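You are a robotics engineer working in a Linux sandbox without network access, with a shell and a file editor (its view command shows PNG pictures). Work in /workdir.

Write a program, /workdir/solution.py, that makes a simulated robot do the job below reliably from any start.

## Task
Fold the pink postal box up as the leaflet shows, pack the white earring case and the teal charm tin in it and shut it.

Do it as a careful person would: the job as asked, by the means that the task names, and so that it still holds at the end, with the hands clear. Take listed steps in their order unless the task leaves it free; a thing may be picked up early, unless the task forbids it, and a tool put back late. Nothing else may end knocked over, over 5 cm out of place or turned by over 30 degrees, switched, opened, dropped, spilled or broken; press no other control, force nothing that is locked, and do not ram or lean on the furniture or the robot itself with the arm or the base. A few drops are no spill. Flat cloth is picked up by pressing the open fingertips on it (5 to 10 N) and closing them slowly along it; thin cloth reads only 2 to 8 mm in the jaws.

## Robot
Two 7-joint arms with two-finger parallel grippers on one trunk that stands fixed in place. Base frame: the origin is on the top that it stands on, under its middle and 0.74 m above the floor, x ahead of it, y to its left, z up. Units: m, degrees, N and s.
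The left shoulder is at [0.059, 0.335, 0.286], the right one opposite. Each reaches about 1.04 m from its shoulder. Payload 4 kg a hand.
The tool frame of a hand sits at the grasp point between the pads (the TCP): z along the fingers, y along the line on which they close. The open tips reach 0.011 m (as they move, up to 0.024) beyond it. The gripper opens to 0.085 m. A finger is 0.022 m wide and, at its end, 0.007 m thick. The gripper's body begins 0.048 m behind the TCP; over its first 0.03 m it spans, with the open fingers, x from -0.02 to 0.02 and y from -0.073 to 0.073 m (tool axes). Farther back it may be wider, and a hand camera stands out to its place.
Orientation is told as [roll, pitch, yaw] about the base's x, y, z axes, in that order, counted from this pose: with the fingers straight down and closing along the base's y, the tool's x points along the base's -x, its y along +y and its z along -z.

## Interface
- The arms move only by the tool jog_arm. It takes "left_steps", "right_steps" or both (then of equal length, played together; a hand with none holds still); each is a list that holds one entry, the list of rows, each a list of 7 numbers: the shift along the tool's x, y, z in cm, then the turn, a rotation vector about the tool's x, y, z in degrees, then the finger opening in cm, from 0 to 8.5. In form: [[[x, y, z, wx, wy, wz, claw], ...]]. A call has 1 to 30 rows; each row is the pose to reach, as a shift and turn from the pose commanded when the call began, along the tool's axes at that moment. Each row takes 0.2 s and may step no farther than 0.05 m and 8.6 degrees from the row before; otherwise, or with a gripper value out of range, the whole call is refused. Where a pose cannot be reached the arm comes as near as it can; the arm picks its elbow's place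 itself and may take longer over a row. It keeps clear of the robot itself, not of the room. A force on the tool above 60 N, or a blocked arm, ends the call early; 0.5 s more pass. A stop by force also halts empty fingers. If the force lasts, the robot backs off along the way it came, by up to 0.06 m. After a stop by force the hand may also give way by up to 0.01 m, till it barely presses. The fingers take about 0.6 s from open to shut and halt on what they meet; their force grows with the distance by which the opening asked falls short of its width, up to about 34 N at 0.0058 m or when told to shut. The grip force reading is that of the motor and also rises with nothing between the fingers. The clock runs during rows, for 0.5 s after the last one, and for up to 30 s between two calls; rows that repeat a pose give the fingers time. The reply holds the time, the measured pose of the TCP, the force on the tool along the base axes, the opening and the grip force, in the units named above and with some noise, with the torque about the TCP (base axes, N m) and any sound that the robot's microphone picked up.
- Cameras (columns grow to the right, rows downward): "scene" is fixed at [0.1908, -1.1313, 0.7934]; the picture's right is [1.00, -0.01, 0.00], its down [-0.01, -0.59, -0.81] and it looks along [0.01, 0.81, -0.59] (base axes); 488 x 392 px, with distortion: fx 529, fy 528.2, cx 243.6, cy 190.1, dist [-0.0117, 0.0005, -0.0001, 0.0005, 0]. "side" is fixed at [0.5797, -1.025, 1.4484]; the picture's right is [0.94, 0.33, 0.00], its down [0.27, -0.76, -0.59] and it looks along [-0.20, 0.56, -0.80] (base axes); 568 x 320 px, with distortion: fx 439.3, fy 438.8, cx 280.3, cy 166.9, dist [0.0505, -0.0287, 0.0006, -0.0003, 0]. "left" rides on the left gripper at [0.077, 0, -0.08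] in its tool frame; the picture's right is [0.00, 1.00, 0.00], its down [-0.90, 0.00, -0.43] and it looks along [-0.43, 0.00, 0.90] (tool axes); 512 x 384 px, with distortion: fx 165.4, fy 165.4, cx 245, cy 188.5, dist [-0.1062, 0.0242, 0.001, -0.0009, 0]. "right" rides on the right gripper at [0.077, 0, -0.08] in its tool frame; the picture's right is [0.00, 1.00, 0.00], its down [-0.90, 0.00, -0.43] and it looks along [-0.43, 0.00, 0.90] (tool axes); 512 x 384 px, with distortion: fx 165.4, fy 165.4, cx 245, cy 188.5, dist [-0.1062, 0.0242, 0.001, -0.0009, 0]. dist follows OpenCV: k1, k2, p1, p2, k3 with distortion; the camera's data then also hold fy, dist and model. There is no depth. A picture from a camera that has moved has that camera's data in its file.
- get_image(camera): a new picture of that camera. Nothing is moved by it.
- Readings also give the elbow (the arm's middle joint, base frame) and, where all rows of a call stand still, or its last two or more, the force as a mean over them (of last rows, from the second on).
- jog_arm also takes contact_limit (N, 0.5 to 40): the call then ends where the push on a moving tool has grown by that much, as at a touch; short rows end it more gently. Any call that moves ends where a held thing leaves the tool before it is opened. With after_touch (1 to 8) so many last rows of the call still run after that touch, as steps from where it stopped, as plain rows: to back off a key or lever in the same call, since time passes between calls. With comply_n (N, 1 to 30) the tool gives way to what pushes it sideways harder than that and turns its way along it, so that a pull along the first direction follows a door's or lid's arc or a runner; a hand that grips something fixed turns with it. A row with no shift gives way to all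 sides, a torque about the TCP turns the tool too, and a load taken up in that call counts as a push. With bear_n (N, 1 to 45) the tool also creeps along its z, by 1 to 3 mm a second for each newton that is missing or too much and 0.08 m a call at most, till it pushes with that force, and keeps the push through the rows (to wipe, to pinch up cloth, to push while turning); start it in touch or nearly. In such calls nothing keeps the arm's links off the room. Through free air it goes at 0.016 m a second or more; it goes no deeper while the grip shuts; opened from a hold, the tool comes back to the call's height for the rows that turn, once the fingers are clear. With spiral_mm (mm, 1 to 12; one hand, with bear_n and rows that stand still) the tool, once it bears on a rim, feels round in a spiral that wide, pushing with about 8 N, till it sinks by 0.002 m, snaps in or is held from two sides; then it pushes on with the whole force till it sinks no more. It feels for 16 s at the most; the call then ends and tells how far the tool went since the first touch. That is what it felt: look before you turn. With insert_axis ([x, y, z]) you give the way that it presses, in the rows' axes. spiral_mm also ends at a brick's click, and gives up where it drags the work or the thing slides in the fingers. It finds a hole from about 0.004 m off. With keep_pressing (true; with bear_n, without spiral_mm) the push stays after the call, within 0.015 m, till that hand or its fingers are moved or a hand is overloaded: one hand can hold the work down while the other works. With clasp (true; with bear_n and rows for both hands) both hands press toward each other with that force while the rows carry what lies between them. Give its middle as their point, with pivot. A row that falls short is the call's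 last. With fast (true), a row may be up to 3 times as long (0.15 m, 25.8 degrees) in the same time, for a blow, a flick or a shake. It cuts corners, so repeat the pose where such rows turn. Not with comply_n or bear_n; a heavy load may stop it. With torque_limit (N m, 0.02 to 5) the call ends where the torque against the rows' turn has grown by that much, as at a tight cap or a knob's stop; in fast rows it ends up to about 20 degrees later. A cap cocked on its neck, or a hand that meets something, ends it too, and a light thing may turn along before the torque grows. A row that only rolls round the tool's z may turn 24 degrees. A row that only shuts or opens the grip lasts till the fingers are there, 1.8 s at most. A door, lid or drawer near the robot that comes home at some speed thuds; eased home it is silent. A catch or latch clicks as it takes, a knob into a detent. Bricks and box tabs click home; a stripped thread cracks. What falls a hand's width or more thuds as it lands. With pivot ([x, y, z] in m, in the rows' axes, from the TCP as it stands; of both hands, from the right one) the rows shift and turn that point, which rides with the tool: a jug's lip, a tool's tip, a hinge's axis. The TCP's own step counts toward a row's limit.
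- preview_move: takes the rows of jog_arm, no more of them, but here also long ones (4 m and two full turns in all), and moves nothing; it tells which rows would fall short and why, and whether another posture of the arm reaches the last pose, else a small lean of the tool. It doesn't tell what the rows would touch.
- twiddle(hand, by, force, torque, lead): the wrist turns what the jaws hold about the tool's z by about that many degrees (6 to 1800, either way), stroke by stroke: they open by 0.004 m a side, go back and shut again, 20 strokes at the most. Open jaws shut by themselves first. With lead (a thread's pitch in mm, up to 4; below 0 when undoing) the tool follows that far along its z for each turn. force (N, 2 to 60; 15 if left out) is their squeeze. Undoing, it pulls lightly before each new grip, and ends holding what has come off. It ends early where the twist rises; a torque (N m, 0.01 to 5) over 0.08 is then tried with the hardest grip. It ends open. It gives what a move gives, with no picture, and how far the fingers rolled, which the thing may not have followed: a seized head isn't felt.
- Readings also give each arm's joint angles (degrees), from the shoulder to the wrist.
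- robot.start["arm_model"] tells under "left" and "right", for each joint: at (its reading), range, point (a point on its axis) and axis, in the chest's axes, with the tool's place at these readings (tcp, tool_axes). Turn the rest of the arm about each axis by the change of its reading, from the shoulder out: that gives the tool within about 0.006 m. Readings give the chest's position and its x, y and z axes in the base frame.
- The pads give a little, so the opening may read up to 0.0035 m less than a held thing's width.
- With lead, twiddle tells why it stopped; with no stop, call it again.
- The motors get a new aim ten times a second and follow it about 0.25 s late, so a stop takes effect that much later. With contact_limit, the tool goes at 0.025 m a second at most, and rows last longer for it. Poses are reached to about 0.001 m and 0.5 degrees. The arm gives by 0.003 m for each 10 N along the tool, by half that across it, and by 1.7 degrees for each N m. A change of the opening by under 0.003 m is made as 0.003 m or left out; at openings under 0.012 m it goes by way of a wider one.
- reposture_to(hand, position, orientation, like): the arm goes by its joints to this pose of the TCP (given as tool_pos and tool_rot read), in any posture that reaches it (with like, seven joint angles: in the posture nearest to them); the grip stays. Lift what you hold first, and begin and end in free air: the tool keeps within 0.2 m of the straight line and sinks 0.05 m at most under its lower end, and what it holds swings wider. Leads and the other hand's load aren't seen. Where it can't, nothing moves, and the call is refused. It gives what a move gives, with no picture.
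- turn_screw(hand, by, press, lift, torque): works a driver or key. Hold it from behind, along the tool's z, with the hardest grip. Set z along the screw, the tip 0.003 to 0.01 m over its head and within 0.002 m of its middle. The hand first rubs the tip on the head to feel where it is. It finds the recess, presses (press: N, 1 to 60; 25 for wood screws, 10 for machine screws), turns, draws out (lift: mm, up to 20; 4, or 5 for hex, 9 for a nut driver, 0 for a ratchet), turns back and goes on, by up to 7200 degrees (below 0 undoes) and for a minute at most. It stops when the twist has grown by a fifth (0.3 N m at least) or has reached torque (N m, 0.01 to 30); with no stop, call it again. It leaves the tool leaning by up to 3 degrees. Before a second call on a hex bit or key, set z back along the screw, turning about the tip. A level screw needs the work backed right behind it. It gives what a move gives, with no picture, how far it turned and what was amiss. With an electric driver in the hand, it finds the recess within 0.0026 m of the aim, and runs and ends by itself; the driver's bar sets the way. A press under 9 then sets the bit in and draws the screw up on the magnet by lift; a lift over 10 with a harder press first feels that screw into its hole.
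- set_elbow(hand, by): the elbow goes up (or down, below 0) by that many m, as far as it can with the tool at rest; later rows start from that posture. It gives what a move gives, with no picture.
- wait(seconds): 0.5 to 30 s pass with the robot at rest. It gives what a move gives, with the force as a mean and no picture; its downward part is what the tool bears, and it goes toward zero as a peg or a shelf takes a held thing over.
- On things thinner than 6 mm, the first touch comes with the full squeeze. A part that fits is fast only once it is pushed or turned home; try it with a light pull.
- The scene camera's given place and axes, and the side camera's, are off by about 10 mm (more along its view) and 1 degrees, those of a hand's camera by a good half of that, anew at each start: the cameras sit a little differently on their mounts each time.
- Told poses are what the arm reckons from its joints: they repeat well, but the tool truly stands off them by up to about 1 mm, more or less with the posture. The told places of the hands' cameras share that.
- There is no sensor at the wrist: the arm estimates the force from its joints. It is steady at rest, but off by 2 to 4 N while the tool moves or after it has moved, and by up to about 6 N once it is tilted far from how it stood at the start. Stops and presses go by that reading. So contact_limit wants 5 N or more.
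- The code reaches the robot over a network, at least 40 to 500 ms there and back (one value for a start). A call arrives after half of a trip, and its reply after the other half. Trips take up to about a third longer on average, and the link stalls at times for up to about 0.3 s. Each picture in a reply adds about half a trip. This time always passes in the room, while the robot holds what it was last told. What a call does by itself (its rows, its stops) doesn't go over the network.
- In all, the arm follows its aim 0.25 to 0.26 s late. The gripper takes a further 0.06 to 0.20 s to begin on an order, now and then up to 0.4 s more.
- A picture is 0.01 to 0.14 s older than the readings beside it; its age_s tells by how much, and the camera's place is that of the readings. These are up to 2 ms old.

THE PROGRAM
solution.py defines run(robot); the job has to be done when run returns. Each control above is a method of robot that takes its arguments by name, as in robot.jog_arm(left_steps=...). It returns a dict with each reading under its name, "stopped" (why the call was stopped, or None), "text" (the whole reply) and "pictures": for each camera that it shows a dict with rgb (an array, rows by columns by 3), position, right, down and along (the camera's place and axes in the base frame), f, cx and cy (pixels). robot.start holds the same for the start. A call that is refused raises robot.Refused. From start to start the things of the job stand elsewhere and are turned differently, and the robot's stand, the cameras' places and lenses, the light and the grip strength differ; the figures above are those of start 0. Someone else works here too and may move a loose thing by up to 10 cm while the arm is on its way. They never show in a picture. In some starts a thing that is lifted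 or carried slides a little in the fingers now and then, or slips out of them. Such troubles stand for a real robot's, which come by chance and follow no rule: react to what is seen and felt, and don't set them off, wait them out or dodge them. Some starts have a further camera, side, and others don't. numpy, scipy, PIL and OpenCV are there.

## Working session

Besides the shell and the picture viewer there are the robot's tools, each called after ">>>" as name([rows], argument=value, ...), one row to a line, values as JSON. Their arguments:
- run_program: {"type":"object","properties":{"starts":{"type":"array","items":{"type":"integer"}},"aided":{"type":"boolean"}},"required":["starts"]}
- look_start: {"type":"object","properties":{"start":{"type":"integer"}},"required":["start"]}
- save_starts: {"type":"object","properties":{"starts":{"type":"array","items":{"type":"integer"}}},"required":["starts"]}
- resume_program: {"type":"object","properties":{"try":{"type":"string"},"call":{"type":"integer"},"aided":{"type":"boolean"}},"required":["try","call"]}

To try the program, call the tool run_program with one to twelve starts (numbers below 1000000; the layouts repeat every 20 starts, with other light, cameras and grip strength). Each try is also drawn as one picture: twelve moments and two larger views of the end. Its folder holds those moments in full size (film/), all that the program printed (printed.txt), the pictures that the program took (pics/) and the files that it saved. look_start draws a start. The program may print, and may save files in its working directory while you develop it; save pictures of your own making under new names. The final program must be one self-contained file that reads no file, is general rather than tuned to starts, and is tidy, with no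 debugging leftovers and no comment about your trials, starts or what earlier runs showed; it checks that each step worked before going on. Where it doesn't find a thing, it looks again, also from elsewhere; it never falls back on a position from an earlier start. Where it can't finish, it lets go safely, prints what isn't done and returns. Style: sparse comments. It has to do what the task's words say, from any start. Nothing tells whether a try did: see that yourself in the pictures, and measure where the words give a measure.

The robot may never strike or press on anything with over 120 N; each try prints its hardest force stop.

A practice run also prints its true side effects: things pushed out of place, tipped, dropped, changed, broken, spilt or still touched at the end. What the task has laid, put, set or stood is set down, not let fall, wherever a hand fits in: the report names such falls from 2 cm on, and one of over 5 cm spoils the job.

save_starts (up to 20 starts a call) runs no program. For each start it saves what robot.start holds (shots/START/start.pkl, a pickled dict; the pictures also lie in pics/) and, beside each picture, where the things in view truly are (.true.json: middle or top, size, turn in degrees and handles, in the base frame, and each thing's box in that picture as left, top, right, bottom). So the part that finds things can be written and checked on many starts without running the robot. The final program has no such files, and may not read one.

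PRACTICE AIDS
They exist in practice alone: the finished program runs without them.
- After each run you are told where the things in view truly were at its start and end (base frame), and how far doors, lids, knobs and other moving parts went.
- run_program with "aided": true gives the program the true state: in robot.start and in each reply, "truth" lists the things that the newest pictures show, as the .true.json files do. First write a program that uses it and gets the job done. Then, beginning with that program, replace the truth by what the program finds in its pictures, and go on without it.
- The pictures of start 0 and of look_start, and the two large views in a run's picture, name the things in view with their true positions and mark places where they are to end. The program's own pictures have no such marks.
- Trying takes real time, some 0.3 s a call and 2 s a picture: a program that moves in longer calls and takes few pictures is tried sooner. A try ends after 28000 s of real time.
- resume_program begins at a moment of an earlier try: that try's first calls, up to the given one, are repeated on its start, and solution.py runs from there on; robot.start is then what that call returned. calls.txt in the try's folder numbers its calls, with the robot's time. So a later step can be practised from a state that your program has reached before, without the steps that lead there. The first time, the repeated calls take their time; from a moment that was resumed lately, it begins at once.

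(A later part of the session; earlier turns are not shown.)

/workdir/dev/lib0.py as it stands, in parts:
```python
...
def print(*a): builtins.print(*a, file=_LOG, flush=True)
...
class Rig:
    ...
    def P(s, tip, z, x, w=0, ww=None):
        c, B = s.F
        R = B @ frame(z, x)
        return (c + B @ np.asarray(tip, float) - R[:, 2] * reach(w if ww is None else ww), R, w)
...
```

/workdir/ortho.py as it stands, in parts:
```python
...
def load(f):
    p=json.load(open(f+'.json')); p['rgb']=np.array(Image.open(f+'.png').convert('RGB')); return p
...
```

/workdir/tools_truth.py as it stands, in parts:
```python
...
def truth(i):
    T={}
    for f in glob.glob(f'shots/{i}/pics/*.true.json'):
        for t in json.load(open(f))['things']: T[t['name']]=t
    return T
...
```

View /workdir/start0/pics/000_scene.png

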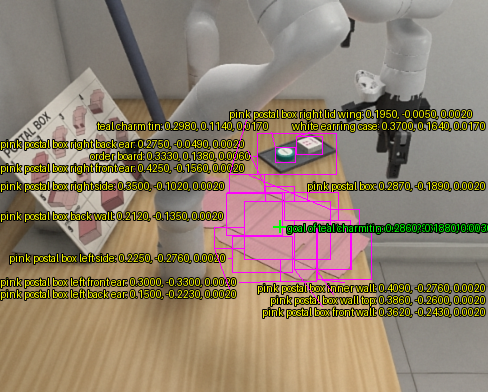

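View /workdir/v/top.png

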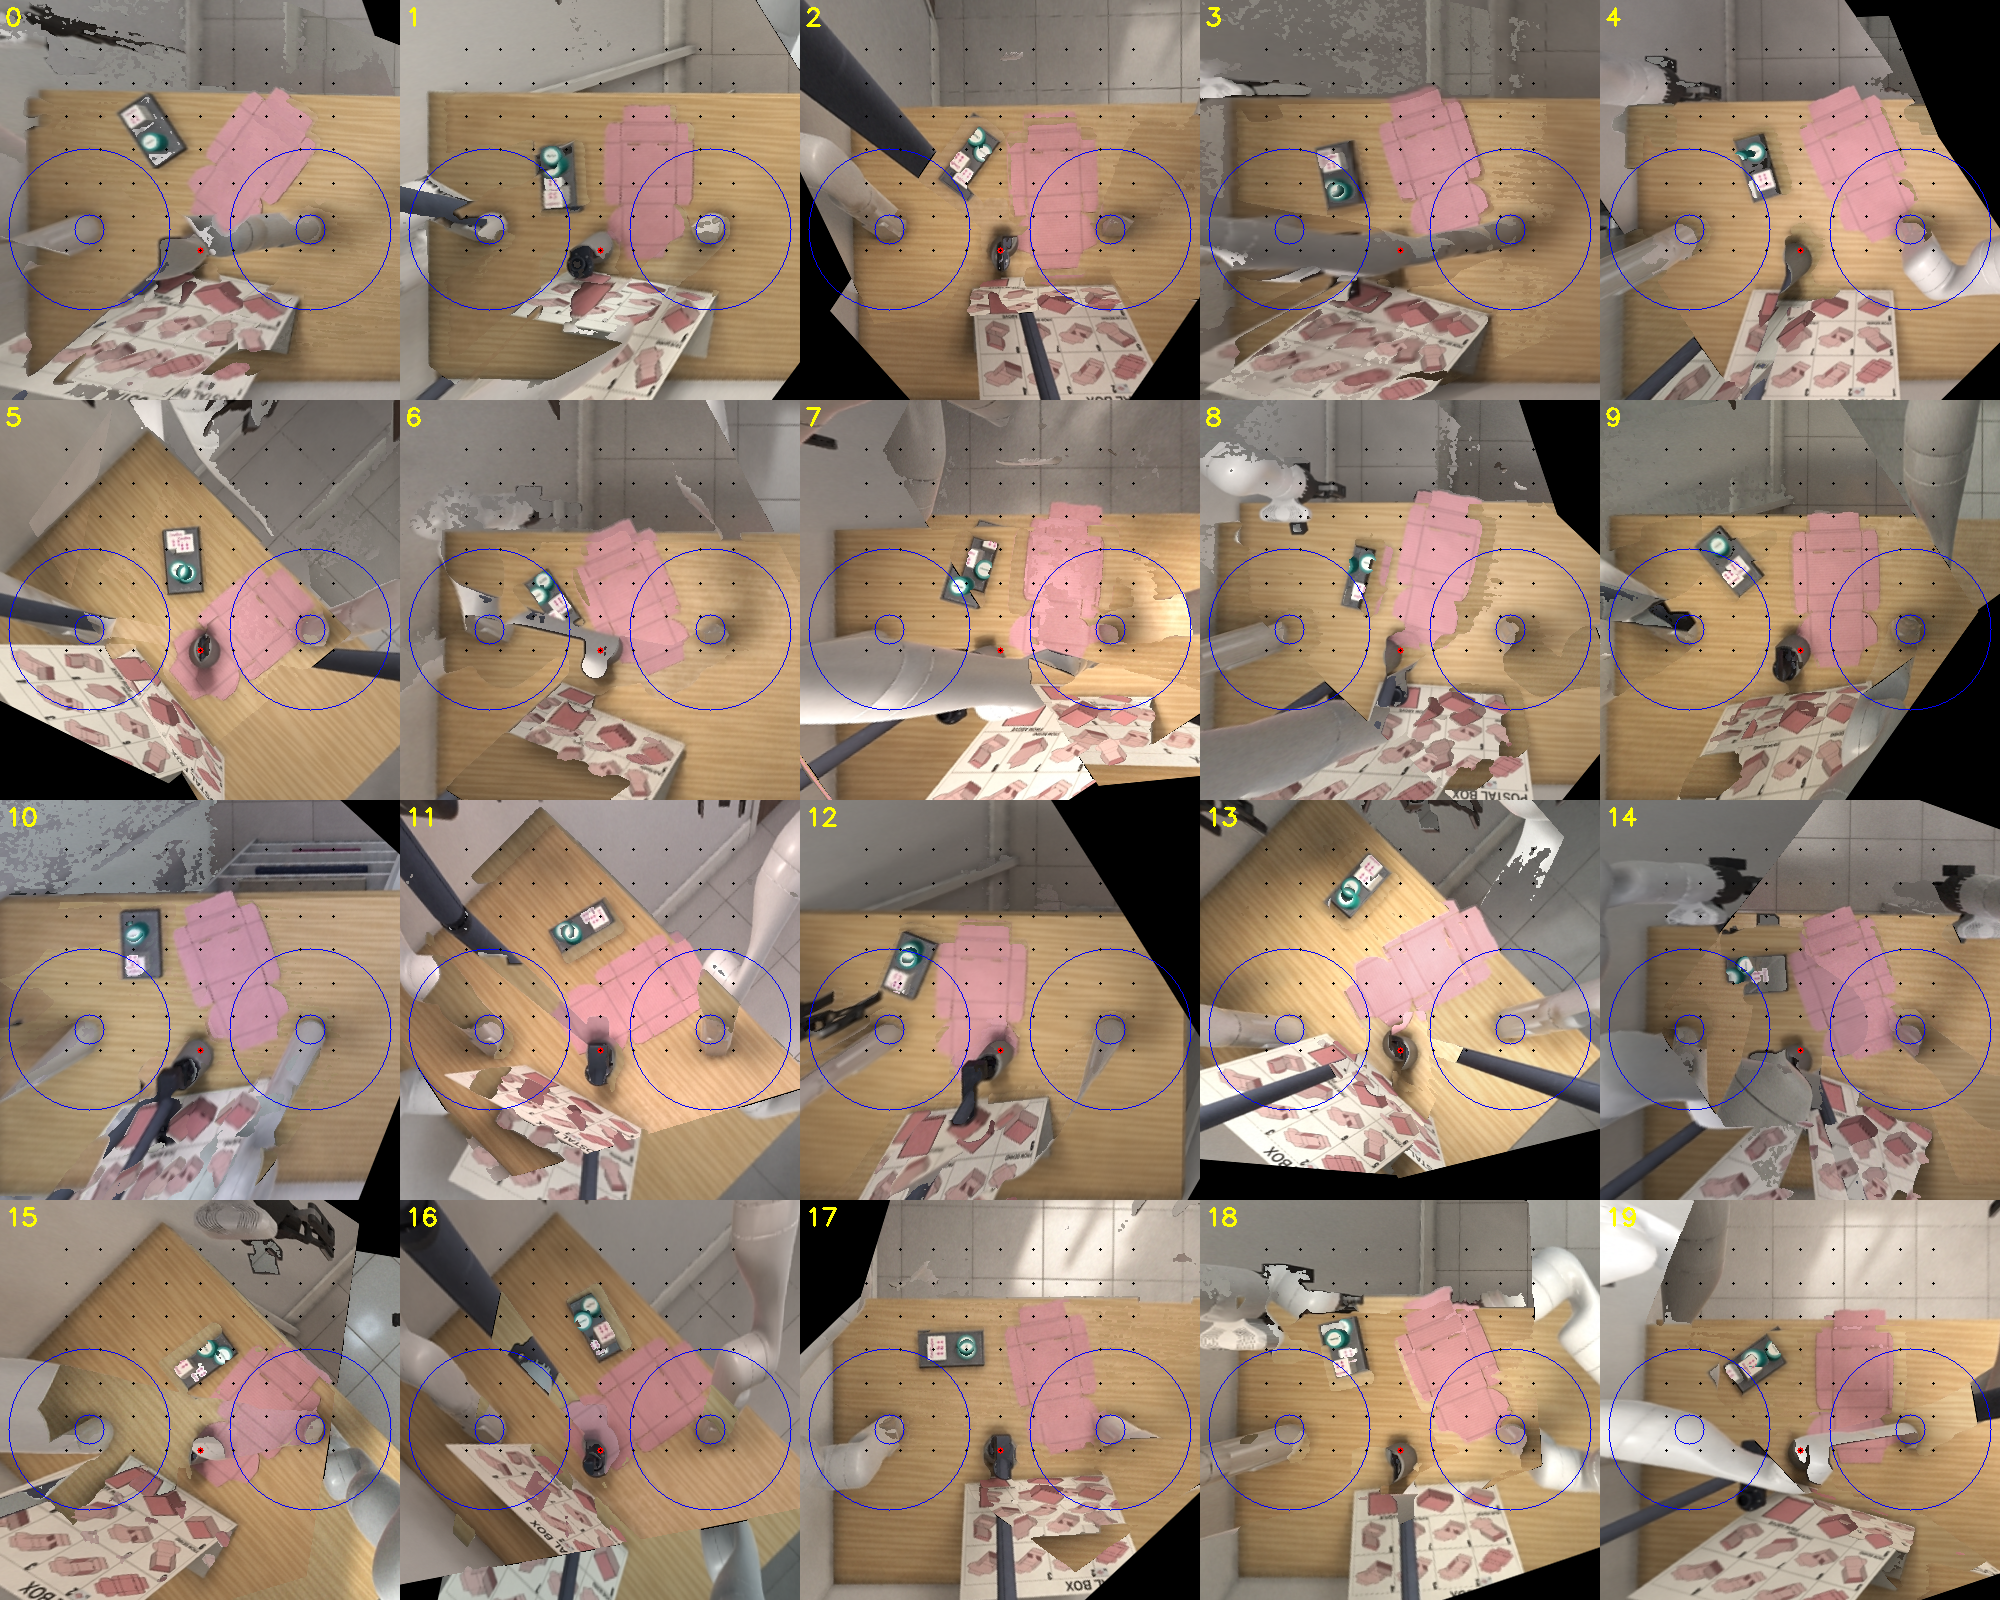

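```bash
cd /workdir && ls v runs && python3 tools_truth.py | cut -c1-230 && python3 -c "
import pickle
s=pickle.load(open('shots/10/start.pkl','rb'))
print(s.keys()); print(s['arm_model']); print({k:(v if k!='rgb' else v.shape) for k,v in s['pictures']['left'].items()})"
```

```text
runs:
002_start10
003_start10
004_start10
005_start10
006_start10
007_start10
008_start10
009_start10
010_start10
011_start10
012_start10
013_start10
014_start10

v:
all_scene.png
all_side.png
blank.png
leaf1.png
m.png
top.png
0 [0.287, -0.189, 0.002] [0.163, 0.133, 0.003] 54.0 | ([0.37, 0.164, 0.017], [0.052, 0.052, 0.018], -55.0) ([0.298, 0.114, 0.017], [0.054, 0.054, 0.017], -55.0) [0.136, 0.096]
1 [0.252, -0.139, 0.002] [0.163, 0.133, 0.003] 90.0 | ([0.165, 0.114, 0.017], [0.052, 0.052, 0.018], 94.0) ([0.253, 0.12, 0.017], [0.054, 0.054, 0.017], 94.0) [0.136, 0.096]
2 [0.203, -0.154, 0.002] [0.163, 0.133, 0.003] 92.0 | ([0.228, 0.122, 0.017], [0.052, 0.052, 0.018], 52.0) ([0.297, 0.068, 0.017], [0.054, 0.054, 0.017], 52.0) [0.136, 0.096]
3 [0.303, -0.097, 0.002] [0.163, 0.133, 0.003] 107.0 | ([0.273, 0.176, 0.017], [0.052, 0.052, 0.018], -78.0) ([0.187, 0.158, 0.017], [0.054, 0.054, 0.017], -78.0) [0.136, 0.096]
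4 [0.307, -0.156, 0.002] [0.163, 0.133, 0.003] 112.0 | ([0.217, 0.107, 0.017], [0.052, 0.052, 0.018], 107.0) ([0.302, 0.132, 0.017], [0.054, 0.054, 0.017], 107.0) [0.136, 0.096]
5 [0.084, -0.147, 0.002] [0.163, 0.133, 0.003] 40.0 | ([0.319, 0.067, 0.017], [0.052, 0.052, 0.018], -86.0) ([0.231, 0.06, 0.017], [0.054, 0.054, 0.017], -86.0) [0.136, 0.096]
6 [0.202, -0.068, 0.002] [0.163, 0.133, 0.003] 114.0 | ([0.121, 0.131, 0.017], [0.052, 0.052, 0.018], 126.0) ([0.192, 0.182, 0.017], [0.054, 0.054, 0.017], 126.0) [0.136, 0.096]
7 [0.256, -0.202, 0.002] [0.163, 0.133, 0.003] 84.0 | ([0.314, 0.035, 0.017], [0.052, 0.052, 0.018], -107.0) ([0.23, 0.061, 0.017], [0.054, 0.054, 0.017], -107.0) [0.136, 0.096]
8 [0.303, -0.129, 0.002] [0.163, 0.133, 0.003] 78.0 | ([0.184, 0.119, 0.017], [0.052, 0.052, 0.018], 76.0) ([0.27, 0.098, 0.017], [0.054, 0.054, 0.017], 76.0) [0.136, 0.096]
9 [0.238, -0.12, 0.002] [0.163, 0.133, 0.003] 92.0 | ([0.232, 0.166, 0.017], [0.052, 0.052, 0.018], 131.0) ([0.298, 0.224, 0.017], [0.054, 0.054, 0.017], 131.0) [0.136, 0.096]
10 [0.294, -0.085, 0.002] [0.163, 0.133, 0.003] 109.0 | ([0.286, 0.159, 0.017], [0.052, 0.052, 0.018], 92.0) ([0.374, 0.161, 0.017], [0.054, 0.054, 0.017], 92.0) [0.136, 0.096]
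11 [0.216, -0.129, 0.002] [0.163, 0.133, 0.003] 31.0 | ([0.417, 0.024, 0.017], [0.052, 0.052, 0.018], -149.0) ([0.373, 0.1, 0.017], [0.054, 0.054, 0.017], -149.0) [0.136, 0.096]
12 [0.213, 0.051, 0.002] [0.163, 0.133, 0.003] 87.0 | ([0.225, 0.277, 0.017], [0.052, 0.052, 0.018], 68.0) ([0.306, 0.243, 0.017], [0.054, 0.054, 0.017], 68.0) [0.136, 0.096]
13 [0.258, -0.109, 0.002] [0.163, 0.133, 0.003] 27.0 | ([0.515, 0.085, 0.017], [0.052, 0.052, 0.018], -133.0) ([0.45, 0.144, 0.017], [0.054, 0.054, 0.017], -133.0) [0.136, 0.096]
14 [0.243, -0.137, 0.002] [0.163, 0.133, 0.003] 110.0 | ([0.26, 0.081, 0.017], [0.052, 0.052, 0.018], -176.0) ([0.254, 0.169, 0.017], [0.054, 0.054, 0.017], -176.0) [0.136, 0.096]
15 [0.133, -0.197, 0.002] [0.163, 0.133, 0.003] 50.0 | ([0.237, 0.024, 0.017], [0.052, 0.052, 0.018], 37.0) ([0.29, -0.046, 0.017], [0.054, 0.054, 0.017], 37.0) [0.136, 0.096]
16 [0.161, -0.151, 0.002] [0.163, 0.133, 0.003] 36.0 | ([0.329, -0.013, 0.017], [0.052, 0.052, 0.018], 119.0) ([0.406, 0.03, 0.017], [0.054, 0.054, 0.017], 119.0) [0.136, 0.096]
17 [0.266, -0.162, 0.002] [0.163, 0.133, 0.003] 101.0 | ([0.297, 0.185, 0.017], [0.052, 0.052, 0.018], 3.0) ([0.301, 0.097, 0.017], [0.054, 0.054, 0.017], 3.0) [0.136, 0.096]
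18 [0.295, -0.139, 0.002] [0.163, 0.133, 0.003] 113.0 | ([0.276, 0.156, 0.017], [0.052, 0.052, 0.018], 104.0) ([0.361, 0.177, 0.017], [0.054, 0.054, 0.017], 104.0) [0.136, 0.096]
19 [0.253, -0.165, 0.002] [0.163, 0.133, 0.003] 91.0 | ([0.246, 0.168, 0.017], [0.052, 0.052, 0.018], 36.0) ([0.297, 0.097, 0.017], [0.054, 0.054, 0.017], 36.0) [0.136, 0.096]
{'pink postal box back wall', 'white earring case', 'pink postal box lid', 'pink postal box inside', 'pink postal box right lid wing', 'pink postal box right front ear', 'pink postal box inner wall', 'pink postal box left front ea
order board 20 [259.9  -8.8   6. ] sd 78.5 [0.11, 0.2, 0.012] None
pink postal box 20 [0. 0. 2.] sd 0.0 [0.163, 0.133, 0.003] None
pink postal box back wall 14 [-0.  92.2  2.  -0.1 66.5  2.   1.   0.   0. ] sd 0.5 None [90.0, 0.0]
pink postal box front wall 19 [  0.2 -92.3   2.    0.  -66.6   2.   -1.   -0.    0. ] sd 0.7 None [90.0, 0.0]
pink postal box inner wall 19 [   0.2 -149.6    2.     0.1 -124.4    2.    -1.    -0.     0.     0.3 -166.7    2. ] sd 1.0 None [90.0, 0.0]
pink postal box inside 20 [0.  1.7 3. ] sd 0.4 [0.136, 0.096] None
pink postal box left back ear 12 [-107.2   91.8    2.  -107.9   63.2    2.     1.     0.     0.   -96.9  113.7    2. ] sd 0.8 None [90.0, 0.0]
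pink postal box left front ear 18 [-106.8  -92.7    2.  -107.7  -63.3    2.    -1.    -0.     0.   -96.7 -115.4    2. ] sd 0.8 None [90.0, 0.0]
pink postal box left lid wing 5 [ -95.8  182.3    2.   -76.9  179.4    2.     0.     1.     0.  -112.   194.6    2. ] sd 1.3 None [90.0, 0.0]
pink postal box left side 15 [-107.1   -0.     2.   -81.5   -0.1    2.    -0.     1.     0. ] sd 0.6 None [90.0, 0.0]
pink postal box lid 2 [ -0.9 179.1   2.   -0.9 117.6   2.    1.    0.    0. ] sd 0.4 None [90.0, 0.0]
pink postal box lid flap 1 [ -1.6 261.2   2.   -0.9 240.6   2.    1.    0.    0.   -1.  275.5   2. ] sd 0.0 None [90.0, 0.0]
pink postal box right back ear 11 [106.7  92.    2.  107.5  63.3   2.    1.    0.    0.  102.5 114.1   2. ] sd 0.8 None [90.0, 0.0]
pink postal box right front ear 20 [ 107.2  -92.4    2.   107.9  -63.1    2.    -1.    -0.     0.   102.8 -115.1    2. ] sd 0.8 None [90.0, 0.0]
pink postal box right lid wing 5 [ 95.3 182.7   2.   76.2 179.9   2.    0.   -1.    0.  111.1 194.9   2. ] sd 0.7 None [90.0, 0.0]
pink postal box right side 18 [107.1   0.1   2.   81.5   0.1   2.    0.   -1.    0. ] sd 0.7 None [90.0, 0.0]
pink postal box wall top 19 [   0.2 -121.1    2.     0.  -117.6    2.    -1.    -0.     0. ] sd 0.9 None [90.0, 0.0]
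teal charm tin 20 [254.5 -20.3  17. ] sd 97.6 [0.054, 0.054, 0.017] None
white earring case 20 [265.7   3.3  17. ] sd 71.0 [0.052, 0.052, 0.018] None
dict_keys(['stopped', 'text', 't', 'left_tool_pos', 'left_tool_rot', 'left_force', 'left_moment', 'left_gripper_width', 'left_finger_force', 'left_joint angles', 'left_elbow', 'right_tool_pos', 'right_tool_rot', 'right_force', 'right_moment', 'right_gripper_width', 'right_finger_force', 'right_joint angles', 'right_elbow', 'chest position', 'chest axes', 'pictures', 'arm_model'])
{'left': {'at': [-30.99, 26.15, -73.18, 97.69, 25.84, 75.71, 132.89], 'range': [[-175.0, 175.0], [-126.0, 126.0], [-175.0, 175.0], [2.0, 145.0], [-175.0, 175.0], [-117.0, 117.0], [-175.0, 175.0]], 'point': [[0.06, 0.33, -0.1283], [0.0572, 0.3346, 0.0], [0.1334, 0.3878, 0.1889], [0.2092, 0.4311, 0.3804], [0.3427, 0.2785, 0.3318], [0.4123, 0.2031, 0.3057], [0.4123, 0.203, 0.1382]], 'axis': [[0.0, 0.0, -1.0], [-0.5149, 0.8572, 0.0], [0.3778, 0.2269, 0.8977], [0.5876, 0.6905, -0.4218], [0.6586, -0.711, -0.2464], [0.7338, 0.6794, 0.0007], [0.0008, 0.0002, -1.0]], 'slides': [False, False, False, False, False, False, False], 'tcp': [0.4124, 0.203, -0.0038], 'tool_axes': [[-1.0, 0.0016, -0.0008], [0.0016, 1.0, 0.0002], [0.0008, 0.0002, -1.0]]}, 'right': {'at': [-17.36, 30.83, -55.15, 80.39, 25.16, 81.57, 142.5], 'range': [[-175.0, 175.0], [-126.0, 126.0], [-175.0, 175.0], [2.0, 145.0], [-175.0, 175.0], [-117.0, 117.0], [-175.0, 175.0]], 'point': [[0.06, -0.33, -0.1283], [0.0584, -0.3351, 0.0], [0.1594, -0.3734, 0.1807], [0.2591, -0.4007, 0.364], [0.4195, -0.2704, 0.3364], [0.5025, -0.2064, 0.321], [0.5026, -0.2062, 0.1536]], 'axis': [[0.0, 0.0, 1.0], [0.2985, 0.9544, 0.0], [-0.4891, 0.1529, -0.8587], [-0.5021, 0.7557, 0.4206], [-0.7849, -0.6024, 0.1453], [-0.6088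, 0.7933, 0.0], [-0.0011, -0.0008, 1.0]], 'slides': [False, False, False, False, False, False, False], 'tcp': [0.5027, -0.206, 0.0115], 'tool_axes': [[-1.0, -0.0001, -0.0011], [-0.0001, 1.0, 0.0008], [0.0011, 0.0008, -1.0]]}}
{'position': array([0.3363, 0.2033, 0.3616]), 'right': array([ 0.0019,  1.    , -0.    ]), 'down': array([ 0.9025, -0.0017,  0.4308]), 'along': array([ 4.308e-01, -9.000e-04, -9.025e-01]), 'f': 165.4, 'cx': 245.0, 'cy': 188.5, 'fy': 165.4, 'dist': array([-0.1062,  0.0242,  0.001 , -0.0009,  0.    ]), 'model': 'radial', 'age_s': 0.043, 'rgb': (384, 512, 3)}
```

```bash
cd /workdir && cat > dev/a_rig.py <<'EOF'
"""Folds the postal box, packs the case and the tin, and shuts it. Lengths in mm, angles in degrees."""
from collections import namedtuple

import cv2
import numpy as np
from scipy.spatial.transform import Rotation

X, Y, Z = np.eye(3)
DOWN = np.diag([-1.0, 1.0, -1.0])
HANDS = ("left", "right")
OTHER = {"left": "right", "right": "left"}
SIDE = {"left": 1, "right": -1}
UPPER_ARM, FOREARM, WRIST_TO_TCP = 421.0, 314.0, 310.0

Pose = namedtuple("Pose", "p R w")


class Failed(Exception):
    pass


def sin(a):
    return np.sin(np.radians(a))


def cos(a):
    return np.cos(np.radians(a))


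def heading(v):
    return np.degrees(np.arctan2(v[1], v[0]))


def wrap(a, period=360.0):
    return (a + period / 2) % period - period / 2


def norm(v):
    return float(np.linalg.norm(v))


def unit(v):
    return np.asarray(v, float) / max(norm(v), 1e-9)


def rot(axis, angle):
    return Rotation.from_rotvec(unit(axis) * np.radians(angle)).as_matrix()


def turn_between(A, B):
    return Rotation.from_matrix(A.T @ B).as_rotvec(degrees=True)


def angle_about(axis, a, b):
    return heading([a @ b, np.cross(a, b) @ axis])


def tip_reach(w):
    return np.sqrt(57.5 ** 2 - (w / 2 - 5.6) ** 2) - 33.0


def tip_of(pose):
    return pose.p + pose.R[:, 2] * tip_reach(pose.w)


def shifted(pose, by):
    return pose._replace(p=pose.p + by)


class Place(namedtuple("Place", "x y yaw")):
    """A frame that lies on the table."""

    @property
    def R(self):
        return rot(Z, self.yaw)

    @property
    def origin(self):
        return np.array([self.x, self.y, 0.0])

    def world(self, points):
        return np.asarray(points, float) @ self.R.T + self.origin

    def local(self, points):
        return (np.asarray(points, float) - self.origin) @ self.R

    def hand(self, tip, camera, lean=(0, 0), w=0.0, finger=None):
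        """Pose with the fingertips at `tip`, or the pad's edge of the finger that lies toward `finger`."""
        R = rot([-lean[1], lean[0], 0], np.hypot(*lean)) @ rot(Z, camera - 180) @ DOWN
        p = np.asarray(tip, float) - R[:, 2] * tip_reach(w)
        if finger is not None:
            p = p - R[:, 1] * np.sign(R[:, 1] @ finger) * w / 2
        return Pose(self.world(p), self.R @ R, w)


BASE = Place(0.0, 0.0, 0.0)


class Arms:
    def __init__(self, robot):
        self.robot = robot
        self.state = robot.start
        chest = np.array(self.state["chest position"])
        self.shoulder = {h: 1000 * (chest + [0.06, 0.33 * SIDE[h], 0]) for h in HANDS}
        self.aim = {h: self.pose(h) for h in HANDS}

    def pose(self, h):
        R = Rotation.from_euler("xyz", self.state[h + "_tool_rot"], degrees=True).as_matrix() @ DOWN
        return Pose(1000 * np.array(self.state[h + "_tool_pos"]), R, self.opening(h))

    def opening(self, h):
        return float(np.clip(1000 * self.state[h + "_gripper_width"], 0, 85))

    def force(self, h):
        return np.array(self.state[h + "_force"])

    def sync(self, h):
        self.aim[h] = self.pose(h)._replace(w=self.aim[h].w)

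    def posture(self, h, pose):
        """Wrist distance, elbow, wrist bend and last joint of the elbow-up posture."""
        z = pose.R[:, 2]
        wrist = pose.p - WRIST_TO_TCP * z - self.shoulder[h]
        d, u = norm(wrist), unit(wrist)
        along = np.clip((UPPER_ARM ** 2 - FOREARM ** 2 + d * d) / (2 * d), -UPPER_ARM, UPPER_ARM)
        elbow = u * along + unit(Z - u * u[2]) * np.sqrt(UPPER_ARM ** 2 - along ** 2)
        forearm = unit(wrist - elbow)
        bend = np.degrees(np.arccos(np.clip(forearm @ z, -1, 1)))
        roll = angle_about(-z, unit(np.cross(forearm, z)), pose.R[:, 0])
        return d, elbow + self.shoulder[h], bend, roll

    def reaches(self, h, pose):
        d, _, bend, roll = self.posture(h, pose)
        return 252 < d < 715 and 8 < bend < 112 and abs(roll) < 160

    def move(self, ways, step=40.0, turn=8.0, **options):
        """Plays the hands' waypoints together; tells whether they were all followed."""
        ways = {h: way if isinstance(way, list) else [way] for h, way in ways.items()}
        rows = {h: [] for h in ways}
        last = {h: self.aim[h] for h in ways}
        for k in range(max(map(len, ways.values()))):
            goal = {h: way[min(k, len(way) - 1)] for h, way in ways.items()}
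            spin = {h: turn_between(last[h].R, goal[h].R) for h in ways}
            n = 1 + int(max(max(norm(goal[h].p - last[h].p) / step, norm(spin[h]) / turn) for h in ways))
            for h in ways:
                for f in np.arange(1, n + 1) / n:
                    rows[h].append(Pose(last[h].p + f * (goal[h].p - last[h].p),
                                        last[h].R @ rot(spin[h], f * norm(spin[h])), goal[h].w))
            last = goal
        for first in range(0, len(next(iter(rows.values()))), 30):
            steps = {}
            for h in ways:
                p, R, _ = self.aim[h]
                part = rows[h][first:first + 30]
                steps[h + "_steps"] = [[np.r_[R.T @ (r.p - p) / 10, turn_between(R, r.R), r.w / 10].tolist()
                                        for r in part]]
                last[h] = part[-1]
            self.state = self.robot.jog_arm(**steps, **options)
            self.aim.update(last)
            short = [h for h in ways if self.state["stopped"] or h + " hand out" in self.state["text"]]
            for h in short:
                self.sync(h)
            if short:
                return False
        return True

    def swing(self, h, goal):
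        """Free-air waypoints to `goal` that roll the way round which the wrist allows."""
        start = self.aim[h]
        axis = np.cross(start.R[:, 2], goal.R[:, 2])
        tilt = heading([start.R[:, 2] @ goal.R[:, 2], norm(axis)])
        twist = angle_about(goal.R[:, 2], rot(axis, tilt) @ start.R[:, 0], goal.R[:, 0])

        def way(twist):
            n = 1 + int(max(np.hypot(tilt, twist) / 15, norm(goal.p - start.p) / 55))
            return [Pose(start.p + f * (goal.p - start.p), rot(axis, f * tilt) @ start.R @ rot(Z, f * twist), goal.w)
                    for f in np.arange(1, n + 1) / n]

        roll = self.state[h + "_joint angles"][6]
        for pose in way(twist):
            roll += wrap(self.posture(h, pose)[3] - roll)
        return way(twist + 360 * round(roll / 360))

    def fly(self, goals):
        """Moves through free air, keeping the elbows up."""
        for _ in range(6):
            for h in goals:
                self.sync(h)
            ways = {h: self.swing(h, goal) for h, goal in goals.items()
                    if norm(goal.p - self.aim[h].p) > 2 or norm(turn_between(goal.R, self.aim[h].R)) > 1
                    or goal.w != self.aim[h].w}
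            if not ways:
                return
            self.move({h: way[:10] for h, way in ways.items()}, step=60, turn=16, fast=True)
            for h in ways:
                if 1000 * self.state[h + "_elbow"][2] < self.posture(h, self.pose(h))[1][2] - 20:
                    self.state = self.robot.set_elbow(hand=h, by=0.3)
        raise Failed("a hand could not get to its place")

    def rise(self, hands, height, w=None):
        ways = {}
        for h in hands:
            pose = self.aim[h] if w is None else self.aim[h]._replace(w=w)
            ways[h] = shifted(pose, Z * max(0.0, height - tip_of(pose)[2]))
        self.move(ways, step=25)
        for h in hands:
            self.sync(h)

    def wait(self, seconds):
        self.state = self.robot.wait(seconds=seconds)

    def give(self, h):
        return self.pose(h).p - self.aim[h].p
EOF
cat > dev/dbg.py <<'EOF'

import builtins, time
_LOG = open("log.txt", "w")
np.set_printoptions(precision=1, suppress=True, linewidth=200)
def log(*a): builtins.print(*a, file=_LOG, flush=True)
class Spy:
    def __init__(s, robot):
        s.r = robot; s.start = robot.start; s.Refused = robot.Refused; s.truth = {}; s.n = 0; s.t = 0; s.s = None
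        if "left_tool_pos" not in s.start: s.start = robot.wait(seconds=0.5)
        s.take(s.start)
    def take(s, rep):
        if "left_tool_pos" in rep: s.s = rep; s.t = rep["t"]
        t = rep.get("truth")
        if t:
            for x in (t["things"] if isinstance(t, dict) else t): s.truth[x["name"].replace("pink postal box ", "")] = dict(x, t=s.t)
    def __getattr__(s, name):
        f = getattr(s.r, name)
        def g(**kw):
            t0 = s.t; rep = f(**kw); s.n += 1; s.take(rep)
            if name != "get_image":
                extra = [l for l in rep["text"].split("\n") if l and not l.startswith(("t:", "left_", "right_", "chest", "left joints allow", "right joints allow"))]
                if extra or rep["stopped"]: log("   #%d" % s.n, name, "%.1fs" % (s.t - t0), rep["stopped"], str(extra)[:300])
            return rep
        return g
    def place(s, name="pink postal box"):
        b = s.truth[name]; return Place(1000 * b["centre"][0], 1000 * b["centre"][1], b["yaw"])
    def show(s, tag="", joints=False):
        T = s.truth; out = ["#%d" % s.n, tag, "t=%.0f" % s.t]
        if "pink postal box" in T:
            b = T["pink postal box"]
            out += [np.array(b["centre"]) * 1000, b["yaw"], b.get("tilt"), " ".join("%s=%.0f" % ("".join(w[0] for w in n.split()), x["now"]) for n, x in sorted(T.items()) if "now" in x and x["t"] >= s.t - 3 and abs(x["now"]) > 0.9)]
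        out += ["F", s.s["left_force"], s.s["right_force"]]
        if joints: out += [np.round(s.s["left_joint angles"]), np.round(s.s["right_joint angles"])]
        log(*out)
EOF
cat > dev/e.py <<'EOF'

def run(robot):
    S = Spy(robot); A = Arms(S); B = S.place(); S.show("start", 1)
    for h in HANDS: log(A.posture(h, A.pose(h)))
    def two(B, z): return {h: B.hand([SIDE[h] * 110, 0, z], 90) for h in HANDS}
    A.fly(two(B, 120)); S.show("above", 1); S.get_image(camera="left")
    for h in HANDS: log(A.posture(h, A.pose(h)))
    A.fly(two(B, 12))
    for z in (3, 1, -1):
        A.move(two(B, z), step=3); S.show("z%d" % z); log(A.give("left"), A.give("right"))
    G = Place(270, 0, 90)
    for f in (0.1, 0.3, 0.6, 1.0):
        C = Place(*(np.array(B) * (1 - f) + np.array(G) * f))
        A.move(two(C, -1), step=5); S.show("drag"); log(np.array(C), A.give("left"), A.give("right"))
    for C in (Place(270, 0, 75), Place(270, 0, 90)):
        A.move(two(C, -1), step=5); S.show("turn"); log(np.array(C), A.give("left"), A.give("right"))
    A.rise(HANDS, 20); S.show("up"); B = S.place()
    def side(a, r, off, lean, z=None, w=32):
        x = 81.5 + r * cos(a) + off * sin(a); zz = 1.5 + r * sin(a) - off * cos(a)
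        return {h: B.hand([SIDE[h] * x, 0, zz if z is None else z], 90, (SIDE[h] * lean, 0), w, SIDE[h] * X) for h in HANDS}
    def seq(L): return {h: [p[h] for p in L] for h in HANDS}
    A.fly(side(0, 58, 0, 8, 10))
    A.move(side(0, 58, 0, 8, 0), step=3); S.show("table"); log(A.give("left"), A.give("right"))
    A.move(side(0, 48.5, 0, 8, 0), step=3); S.show("squeeze"); log(A.give("left"), A.give("right"))
    for a, r, lean in ((10, 48.5, 8), (25, 48.5, 14), (45, 49, 26), (58, 41, 30), (75, 41, 30), (90, 41, 30), (110, 41, 30), (125, 41, 30), (135, 41, 30)):
        A.move(side(a, r, 1.5, lean), step=3, turn=2); S.show("a%d" % a); log(A.give("left"), A.give("right"))
    A.wait(6); S.show("held", 1)
    A.move(seq([side(a, 41, 1.5, 30) for a in (120, 100, 80, 70)]), step=6); S.show("back")
    A.rise(HANDS, 90); S.show("up", 1)
EOF
cat > mk.sh <<'EOF'
cat dev/a_rig.py dev/dbg.py dev/e.py > solution.py
EOF
sh mk.sh
```

```text
(no output)
```

>>> run_program(starts=[12], aided=true)

```text
start 12: the program crashed; ended at 12 s after 12 calls; force stops 0; side effects: none; picture: runs/015_start12/film.png
truly, at the start (base frame, m): pink postal box middle [0.213, 0.051, 0.002], turned 87.0 degrees; white earring case middle [0.225, 0.277, 0.017], turned 68.0 degrees; pink postal box inside top [0.211, 0.051, 0.003], turned 87.0 degrees; teal charm tin middle [0.306, 0.243, 0.017], turned 68.0 degrees; pink postal box inner wall middle [0.362, 0.044, 0.002], turned to -0.0 degrees (shut 90.0, open 0.0); pink postal box wall top middle [0.334, 0.046, 0.002], turned to -0.0 degrees (shut 90.0, open 0.0); pink postal box front wall middle [0.305, 0.047, 0.002], turned to -0.0 degrees (shut 90.0, open 0.0); pink postal box left front ear middle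 [0.3, -0.06, 0.002], turned to -0.0 degrees (shut 90.0, open 0.0); pink postal box right front ear middle [0.31, 0.154, 0.002], turned to -0.0 degrees (shut 90.0, open 0.0); pink postal box left side middle [0.208, -0.056, 0.002], turned to -0.0 degrees (shut 90.0, open 0.0); pink postal box right side middle [0.218, 0.158, 0.002], turned to -0.0 degrees (shut 90.0, open 0.0); order board middle [0.267, 0.26, 0.006], turned 68.0 degrees; pink postal box back wall middle [0.121, 0.055, 0.002], turned to -0.0 degrees (shut 90.0, open 0.0); pink postal box left back ear middle [0.116, -0.052, 0.002], turned to 0.0 degrees (shut 90.0, open 0.0); pink postal box right back ear middle [0.126, 0.162, 0.002], turned to 0.0 degrees (shut 90.0, open 0.0)
truly, at the end (base frame, m): pink postal box middle [0.213, 0.051, 0.002], turned 87.0 degrees; white earring case middle [0.225, 0.277, 0.017], turned 68.0 degrees; pink postal box inside top [0.211, 0.051, 0.003], turned 87.0 degrees; teal charm tin middle [0.306, 0.243, 0.017], turned 68.0 degrees; pink postal box left side middle [0.208, -0.056, 0.002], turned to -0.0 degrees (shut 90.0, open 0.0); pink postal box left back ear middle [0.116, -0.052, 0.002], turned to 0.0 degrees (shut 90.0, open 0.0); pink postal box left front ear middle [0.3, -0.06, 0.002], turned to -0.0 degrees (shut 90.0, open 0.0); pink postal box front wall middle [0.305, 0.047, 0.002], turned to -0.0 degrees (shut 90.0, open 0.0); pink postal box back wall middle [0.121, 0.055, 0.002], turned to -0.0 degrees (shut 90.0, open 0.0); pink postal box wall top middle [0.334, 0.046, 0.002], turned to -0.0 degrees (shut 90.0, open 0.0); pink postal box left lid wing middle [0.026, -0.037, 0.002], turned to 0.0 degrees (shut 90.0, open 0.0); pink postal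 box inner wall middle [0.362, 0.044, 0.002], turned to -0.0 degrees (shut 90.0, open 0.0); pink postal box lid middle [0.034, 0.059, 0.002], turned to -0.0 degrees (shut 90.0, open 0.0); pink postal box right side middle [0.218, 0.158, 0.002], turned to -0.0 degrees (shut 90.0, open 0.0); pink postal box right back ear middle [0.126, 0.162, 0.002], turned to 0.0 degrees (shut 90.0, open 0.0); pink postal box right front ear middle [0.31, 0.154, 0.002], turned to -0.0 degrees (shut 90.0, open 0.0)
truly, parts that move: pink postal box inner wall turns from 90 (shut) to 0 (open) degrees: -0 at the start, -0 to -0 on the way, -0 at the end; pink postal box wall top turns from 90 (shut) to 0 (open) degrees: -0 at the start, -0 to -0 on the way, -0 at the end; pink postal box front wall turns from 90 (shut) to 0 (open) degrees: -0 at the start, -0 to -0 on the way, -0 at the end; pink postal box left front ear turns from 90 (shut) to 0 (open) degrees: -0 at the start, -0 to -0 on the way, -0 at the end; pink postal box right front ear turns from 90 (shut) to 0 (open) degrees: -0 at the start, -0 to -0 on the way, -0 at the end; pink postal box left side turns from 90 (shut) to 0 (open) degrees: -0 at the start, -0 to -0 on the way, -0 at the end; pink postal box right side turns from 90 (shut) to 0 (open) degrees: -0 at the start, -0 to -0 on the way, -0 at the end; pink postal box back wall turns from 90 (shut) to 0 (open) degrees: -0 at the start, -0 to -0 on the way, -0 at the end
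Traceback (most recent call last):
  File "solution.py", line 253, in run
    A.fly(two(B, 120)); S.show("above", 1); S.get_image(camera="left")
    ~~~~~^^^^^^^^^^^^^
  File "solution.py", line 198, in fly
    raise Failed("a hand could not get to its place")
<run_path>.Failed: a hand could not get to its place
```

```bash
cd /workdir; cat runs/$(ls runs | tail -1)/log.txt
```

```text
#0 start t=0 [213.  51.   2.] 87.0 0  F [0.0, 0.0, 0.0] [0.0, 0.0, 0.0] [ -12.   13.   28.   87.   -6.   81. -139.] [ 50.  24.   1.  77.  -1.  80. 132.]
(541.1714792928393, array([136.5, 381.8, 696.5]), np.float64(80.98707432179289), np.float64(56.03112292241144))
(581.2341444060309, array([ 172. , -201.5,  670.6]), np.float64(79.70933609607009), np.float64(41.111181169981066))
   #1 jog_arm 3.3s None ['left hand out of reach, approached as far as the arm can: row 7 (row 7: joint 6, 7 at its end (1 is at the shoulder); short by 0.004 m and 3.0 degrees)']
   #2 set_elbow 0.9s None ['left hand out of reach, approached as far as the arm can: row 1']
   #3 jog_arm 0.7s None ['left hand out of reach, approached as far as the arm can: row 1 (row 1: joint 6, 7 at its end (1 is at the shoulder); short by 0.018 m and 14.0 degrees)']
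   #4 set_elbow 0.9s None ['left hand out of reach, approached as far as the arm can: row 1']
   #5 jog_arm 0.7s None ['left hand out of reach, approached as far as the arm can: row 1 (row 1: joint 6, 7 at its end (1 is at the shoulder); short by 0.018 m and 14.0 degrees)']
   #6 set_elbow 0.9s None ['left hand out of reach, approached as far as the arm can: row 1']
   #7 jog_arm 0.7s None ['left hand out of reach, approached as far as the arm can: row 1 (row 1: joint 6, 7 at its end (1 is at the shoulder); short by 0.018 m and 14.0 degrees)']
   #8 set_elbow 0.9s None ['left hand out of reach, approached as far as the arm can: row 1']
   #9 jog_arm 0.7s None ['left hand out of reach, approached as far as the arm can: row 1 (row 1: joint 6, 7 at its end (1 is at the shoulder); short by 0.018 m and 14.0 degrees)']
   #10 set_elbow 0.9s None ['left hand out of reach, approached as far as the arm can: row 1']
   #11 jog_arm 0.7s None ['left hand out of reach, approached as far as the arm can: row 1 (row 1: joint 6, 7 at its end (1 is at the shoulder); short by 0.018 m and 14.0 degrees)']
   #12 set_elbow 0.9s None ['left hand out of reach, approached as far as the arm can: row 1']
```

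```bash
cd /workdir && python3 - <<'EOF'
s=open('dev/a_rig.py').read()
s=s.replace("roll = angle_about(-z, unit(np.cross(forearm, z)), pose.R[:, 0])","roll = SIDE[h] * angle_about(z, unit(np.cross(z, forearm)), pose.R[:, 1])")
open('dev/a_rig.py','w').write(s)
s=open('dev/e.py').read()
s=s.replace("z], 90","z], -90")
open('dev/e.py','w').write(s)
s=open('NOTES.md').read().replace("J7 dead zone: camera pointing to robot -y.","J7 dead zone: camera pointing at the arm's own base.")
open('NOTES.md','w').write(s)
EOF
cat > kin.py <<'EOF'
import pickle, types, numpy as np
exec(open('dev/a_rig.py').read())
def fk(M,q,chest=(0,0,286)):
    R=np.eye(3); t=np.zeros(3); P=[];Ax=[]
    for i in range(7):
        p=np.array(M['point'][i])*1000; a=np.array(M['axis'][i])
        P.append(R@p+t+chest); Ax.append(R@a)
        Ri=rot(a,q[i]-M['at'][i]); t=t+R@(p-Ri@p); R=R@Ri
    return Pose(R@np.array(M['tcp'])*1000+t+chest, R@np.array(M['tool_axes']).T,0),np.array(P),np.array(Ax)
if __name__=='__main__':
    np.set_printoptions(precision=1,suppress=True)
    for i in (3,12):
        s=pickle.load(open(f'shots/{i}/start.pkl','rb')); A=Arms(types.SimpleNamespace(start=s))
        for h in HANDS:
            for q in ([20,30,0,110,20,50,70],[-40,30,0,120,-60,30,-120]):
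                print(h,q,A.posture(h,fk(s['arm_model'][h],q)[0]))
    for i in range(20):
        s=pickle.load(open(f'shots/{i}/start.pkl','rb')); print(i,*[(np.round(s[h+'_joint angles']).astype(int).tolist(),np.round(s[h+'_tool_pos'],2).tolist(),round(s[h+'_tool_rot'][2])) for h in HANDS])
EOF
python3 kin.py; sh mk.sh
```

```text
left [20, 30, 0, 110, 20, 50, 70] (430.57020110036285, array([257.5, 257.3, 650.5]), np.float64(50.057354027462566), np.float64(69.86043416919047))
left [-40, 30, 0, 120, -60, 30, -120] (379.3032662527301, array([221.5, 464.7, 650.5]), np.float64(29.98407349937224), np.float64(-120.21378643557057))
right [20, 30, 0, 110, 20, 50, 70] (430.66148493978363, array([ 257.5, -257.4,  650.4]), np.float64(50.07495312881329), np.float64(69.81718291714836))
right [-40, 30, 0, 120, -60, 30, -120] (379.147352660429, array([ 221.6, -464.9,  650.5]), np.float64(29.954899197379152), np.float64(-120.18818525175472))
left [20, 30, 0, 110, 20, 50, 70] (430.91724468929425, array([257.5, 257.2, 650.3]), np.float64(50.086140076703934), np.float64(69.87875453759739))
left [-40, 30, 0, 120, -60, 30, -120] (379.4849685464581, array([221.4, 464.7, 650.4]), np.float64(29.97784969226557), np.float64(-120.26822822388316))
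right [20, 30, 0, 110, 20, 50, 70] (430.9606992764074, array([ 257.4, -257.4,  650.4]), np.float64(50.11091707044577), np.float64(69.86000162700692))
right [-40, 30, 0, 120, -60, 30, -120] (379.487951545097, array([ 221.4, -464.8,  650.5]), np.float64(29.98066343154348), np.float64(-120.2849726587522))
0 ([-11, 20, -50, 85, 15, 82, 141], [0.43, 0.16, 0.33], 0) ([-44, 42, -87, 97, 42, 83, 132], [0.46, -0.3, 0.26], 0)
1 ([-2, 21, -40, 87, 14, 77, 140], [0.44, 0.14, 0.3], 0) ([-34, 36, -77, 86, 35, 86, 137], [0.48, -0.26, 0.3], 0)
2 ([14, 34, -28, 58, 15, 90, 143], [0.54, 0.09, 0.33], 0) ([-41, 34, -82, 86, 34, 88, 140], [0.46, -0.28, 0.32], 0)
3 ([-13, 23, -33, 94, 13, 67, 157], [0.48, 0.25, 0.24], 0) ([1, 21, -37, 88, 13, 75, 140], [0.44, -0.14, 0.29], 0)
4 ([0, 18, -36, 84, 11, 82, 144], [0.44, 0.15, 0.33], 0) ([-48, 36, -89, 91, 36, 89, 139], [0.45, -0.31, 0.31], 0)
5 ([24, 29, -18, 81, 9, 71, 136], [0.46, 0.04, 0.25], 0) ([7, 23, 48, 79, -17, 85, -139], [0.47, -0.52, 0.33], 0)
6 ([33, 23, 67, 88, -21, 83, -145], [0.47, 0.42, 0.32], 0) ([26, 28, -15, 79, 7, 74, 138], [0.46, -0.04, 0.26], 0)
7 ([17, 36, -24, 61, 14, 85, 142], [0.54, 0.06, 0.29], 0) ([14, 31, 55, 78, -25, 83, -140], [0.52, -0.48, 0.3], 0)
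8 ([-3, 23, -40, 96, 16, 67, 139], [0.44, 0.15, 0.24], 0) ([-39, 32, -66, 88, 29, 80, 151], [0.49, -0.32, 0.28], 0)
9 ([33, 28, 60, 87, -24, 79, -151], [0.5, 0.37, 0.29], 0) ([7, 20, -32, 79, 11, 83, 141], [0.44, -0.12, 0.34], 0)
10 ([-31, 26, -73, 98, 26, 76, 133], [0.41, 0.2, 0.28], 0) ([-17, 31, -55, 80, 25, 82, 142], [0.5, -0.21, 0.3], 0)
11 ([4, 22, -37, 80, 13, 82, 140], [0.44, 0.12, 0.33], 0) ([-42, 44, -77, 91, 43, 81, 141], [0.5, -0.33, 0.24], 0)
12 ([-12, 13, 28, 87, -6, 81, -139], [0.39, 0.56, 0.34], 0) ([50, 24, 1, 77, -1, 80, 132], [0.37, 0.03, 0.3], 0)
13 ([-1, 20, -38, 87, 13, 77, 141], [0.44, 0.14, 0.3], 0) ([-37, 39, -81, 91, 39, 83, 134], [0.47, -0.27, 0.27], 0)
14 ([-7, 15, -37, 94, 9, 75, 149], [0.42, 0.19, 0.3], 0) ([-11, 33, -47, 85, 25, 73, 141], [0.51, -0.19, 0.24], 0)
15 ([31, 41, -10, 41, 6, 98, 143], [0.54, -0.0, 0.34], 0) ([16, 9, 48, 99, -7, 75, -146], [0.39, -0.48, 0.31], 0)
16 ([24, 29, -18, 82, 9, 70, 137], [0.46, 0.05, 0.24], 0) ([26, 28, 63, 82, -24, 85, -144], [0.5, -0.43, 0.32], 0)
17 ([-5, 21, -45, 84, 15, 81, 140], [0.44, 0.14, 0.32], 0) ([-42, 42, -85, 96, 42, 82, 131], [0.46, -0.29, 0.25], 0)
18 ([-1, 20, -33, 98, 12, 66, 145], [0.43, 0.17, 0.25], 0) ([-8, 20, -45, 94, 15, 72, 141], [0.43, -0.17, 0.28], 0)
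19 ([7, 20, -30, 85, 10, 78, 143], [0.44, 0.13, 0.31], 0) ([-128, -47, -77, 102, -45, 91, -124], [0.43, -0.34, 0.26], 0)
```

>>> run_program(starts=[12], aided=true)

```text
start 12: the program crashed; ended at 16 s after 14 calls; force stops 0; side effects: none; picture: runs/016_start12/film.png
truly, at the start (base frame, m): pink postal box middle [0.213, 0.051, 0.002], turned 87.0 degrees; white earring case middle [0.225, 0.277, 0.017], turned 68.0 degrees; pink postal box inside top [0.211, 0.051, 0.003], turned 87.0 degrees; teal charm tin middle [0.306, 0.243, 0.017], turned 68.0 degrees; pink postal box inner wall middle [0.362, 0.044, 0.002], turned to -0.0 degrees (shut 90.0, open 0.0); pink postal box wall top middle [0.334, 0.046, 0.002], turned to -0.0 degrees (shut 90.0, open 0.0); pink postal box front wall middle [0.305, 0.047, 0.002], turned to -0.0 degrees (shut 90.0, open 0.0); pink postal box left front ear middle [0.3, -0.06, 0.002], turned to -0.0 degrees (shut 90.0, open 0.0); pink postal box right front ear middle [0.31, 0.154, 0.002], turned to -0.0 degrees (shut 90.0, open 0.0); pink postal box left side middle [0.208, -0.056, 0.002], turned to -0.0 degrees (shut 90.0, open 0.0); pink postal box right side middle [0.218, 0.158, 0.002], turned to -0.0 degrees (shut 90.0, open 0.0); order board middle [0.267, 0.26, 0.006], turned 68.0 degrees; pink postal box back wall middle [0.121, 0.055, 0.002], turned to -0.0 degrees (shut 90.0, open 0.0); pink postal box left back ear middle [0.116, -0.052, 0.002], turned to 0.0 degrees (shut 90.0, open 0.0); pink postal box right back ear middle [0.126, 0.162, 0.002], turned to 0.0 degrees (shut 90.0, open 0.0)
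truly, at the end (base frame, m): pink postal box middle [0.213, 0.051, 0.002], turned 87.0 degrees; white earring case middle [0.225, 0.277, 0.017], turned 68.0 degrees; pink postal box inside top [0.211, 0.051, 0.003], turned 87.0 degrees; teal charm tin middle [0.306, 0.243, 0.017], turned 68.0 degrees; pink postal box left side middle [0.208, -0.056, 0.002], turned to -0.0 degrees (shut 90.0, open 0.0); pink postal box left front ear middle [0.3, -0.06, 0.002], turned to -0.0 degrees (shut 90.0, open 0.0); pink postal box left back ear middle [0.116, -0.052, 0.002], turned to 0.0 degrees (shut 90.0, open 0.0); pink postal box front wall middle [0.305, 0.047, 0.002], turned to -0.0 degrees (shut 90.0, open 0.0); pink postal box back wall middle [0.121, 0.055, 0.002], turned to -0.0 degrees (shut 90.0, open 0.0); pink postal box wall top middle [0.334, 0.046, 0.002], turned to -0.0 degrees (shut 90.0, open 0.0); pink postal box inner wall middle [0.362, 0.044, 0.002], turned to -0.0 degrees (shut 90.0, open 0.0); pink postal box left lid wing middle [0.026, -0.037, 0.002], turned to 0.0 degrees (shut 90.0, open 0.0); pink postal box right side middle [0.218, 0.158, 0.002], turned to -0.0 degrees (shut 90.0, open 0.0); pink postal box lid middle [0.034, 0.059, 0.002], turned to -0.0 degrees (shut 90.0, open 0.0); pink postal box right front ear middle [0.31, 0.154, 0.002], turned to -0.0 degrees (shut 90.0, open 0.0); pink postal box right back ear middle [0.126, 0.162, 0.002], turned to 0.0 degrees (shut 90.0, open 0.0)
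truly, parts that move: pink postal box inner wall turns from 90 (shut) to 0 (open) degrees: -0 at the start, -0 to -0 on the way, -0 at the end; pink postal box wall top turns from 90 (shut) to 0 (open) degrees: -0 at the start, -0 to -0 on the way, -0 at the end; pink postal box front wall turns from 90 (shut) to 0 (open) degrees: -0 at the start, -0 to -0 on the way, -0 at the end; pink postal box left front ear turns from 90 (shut) to 0 (open) degrees: -0 at the start, -0 to -0 on the way, -0 at the end; pink postal box right front ear turns from 90 (shut) to 0 (open) degrees: -0 at the start, -0 to -0 on the way, -0 at the end; pink postal box left side turns from 90 (shut) to 0 (open) degrees: -0 at the start, -0 to -0 on the way, -0 at the end; pink postal box right side turns from 90 (shut) to 0 (open) degrees: -0 at the start, -0 to -0 on the way, -0 at the end; pink postal box back wall turns from 90 (shut) to 0 (open) degrees: -0 at the start, -0 to -0 on the way, -0 at the end
Traceback (most recent call last):
  File "solution.py", line 253, in run
    A.fly(two(B, 120)); S.show("above", 1); S.get_image(camera="left")
    ~~~~~^^^^^^^^^^^^^
  File "solution.py", line 198, in fly
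    raise Failed("a hand could not get to its place")
<run_path>.Failed: a hand could not get to its place
```

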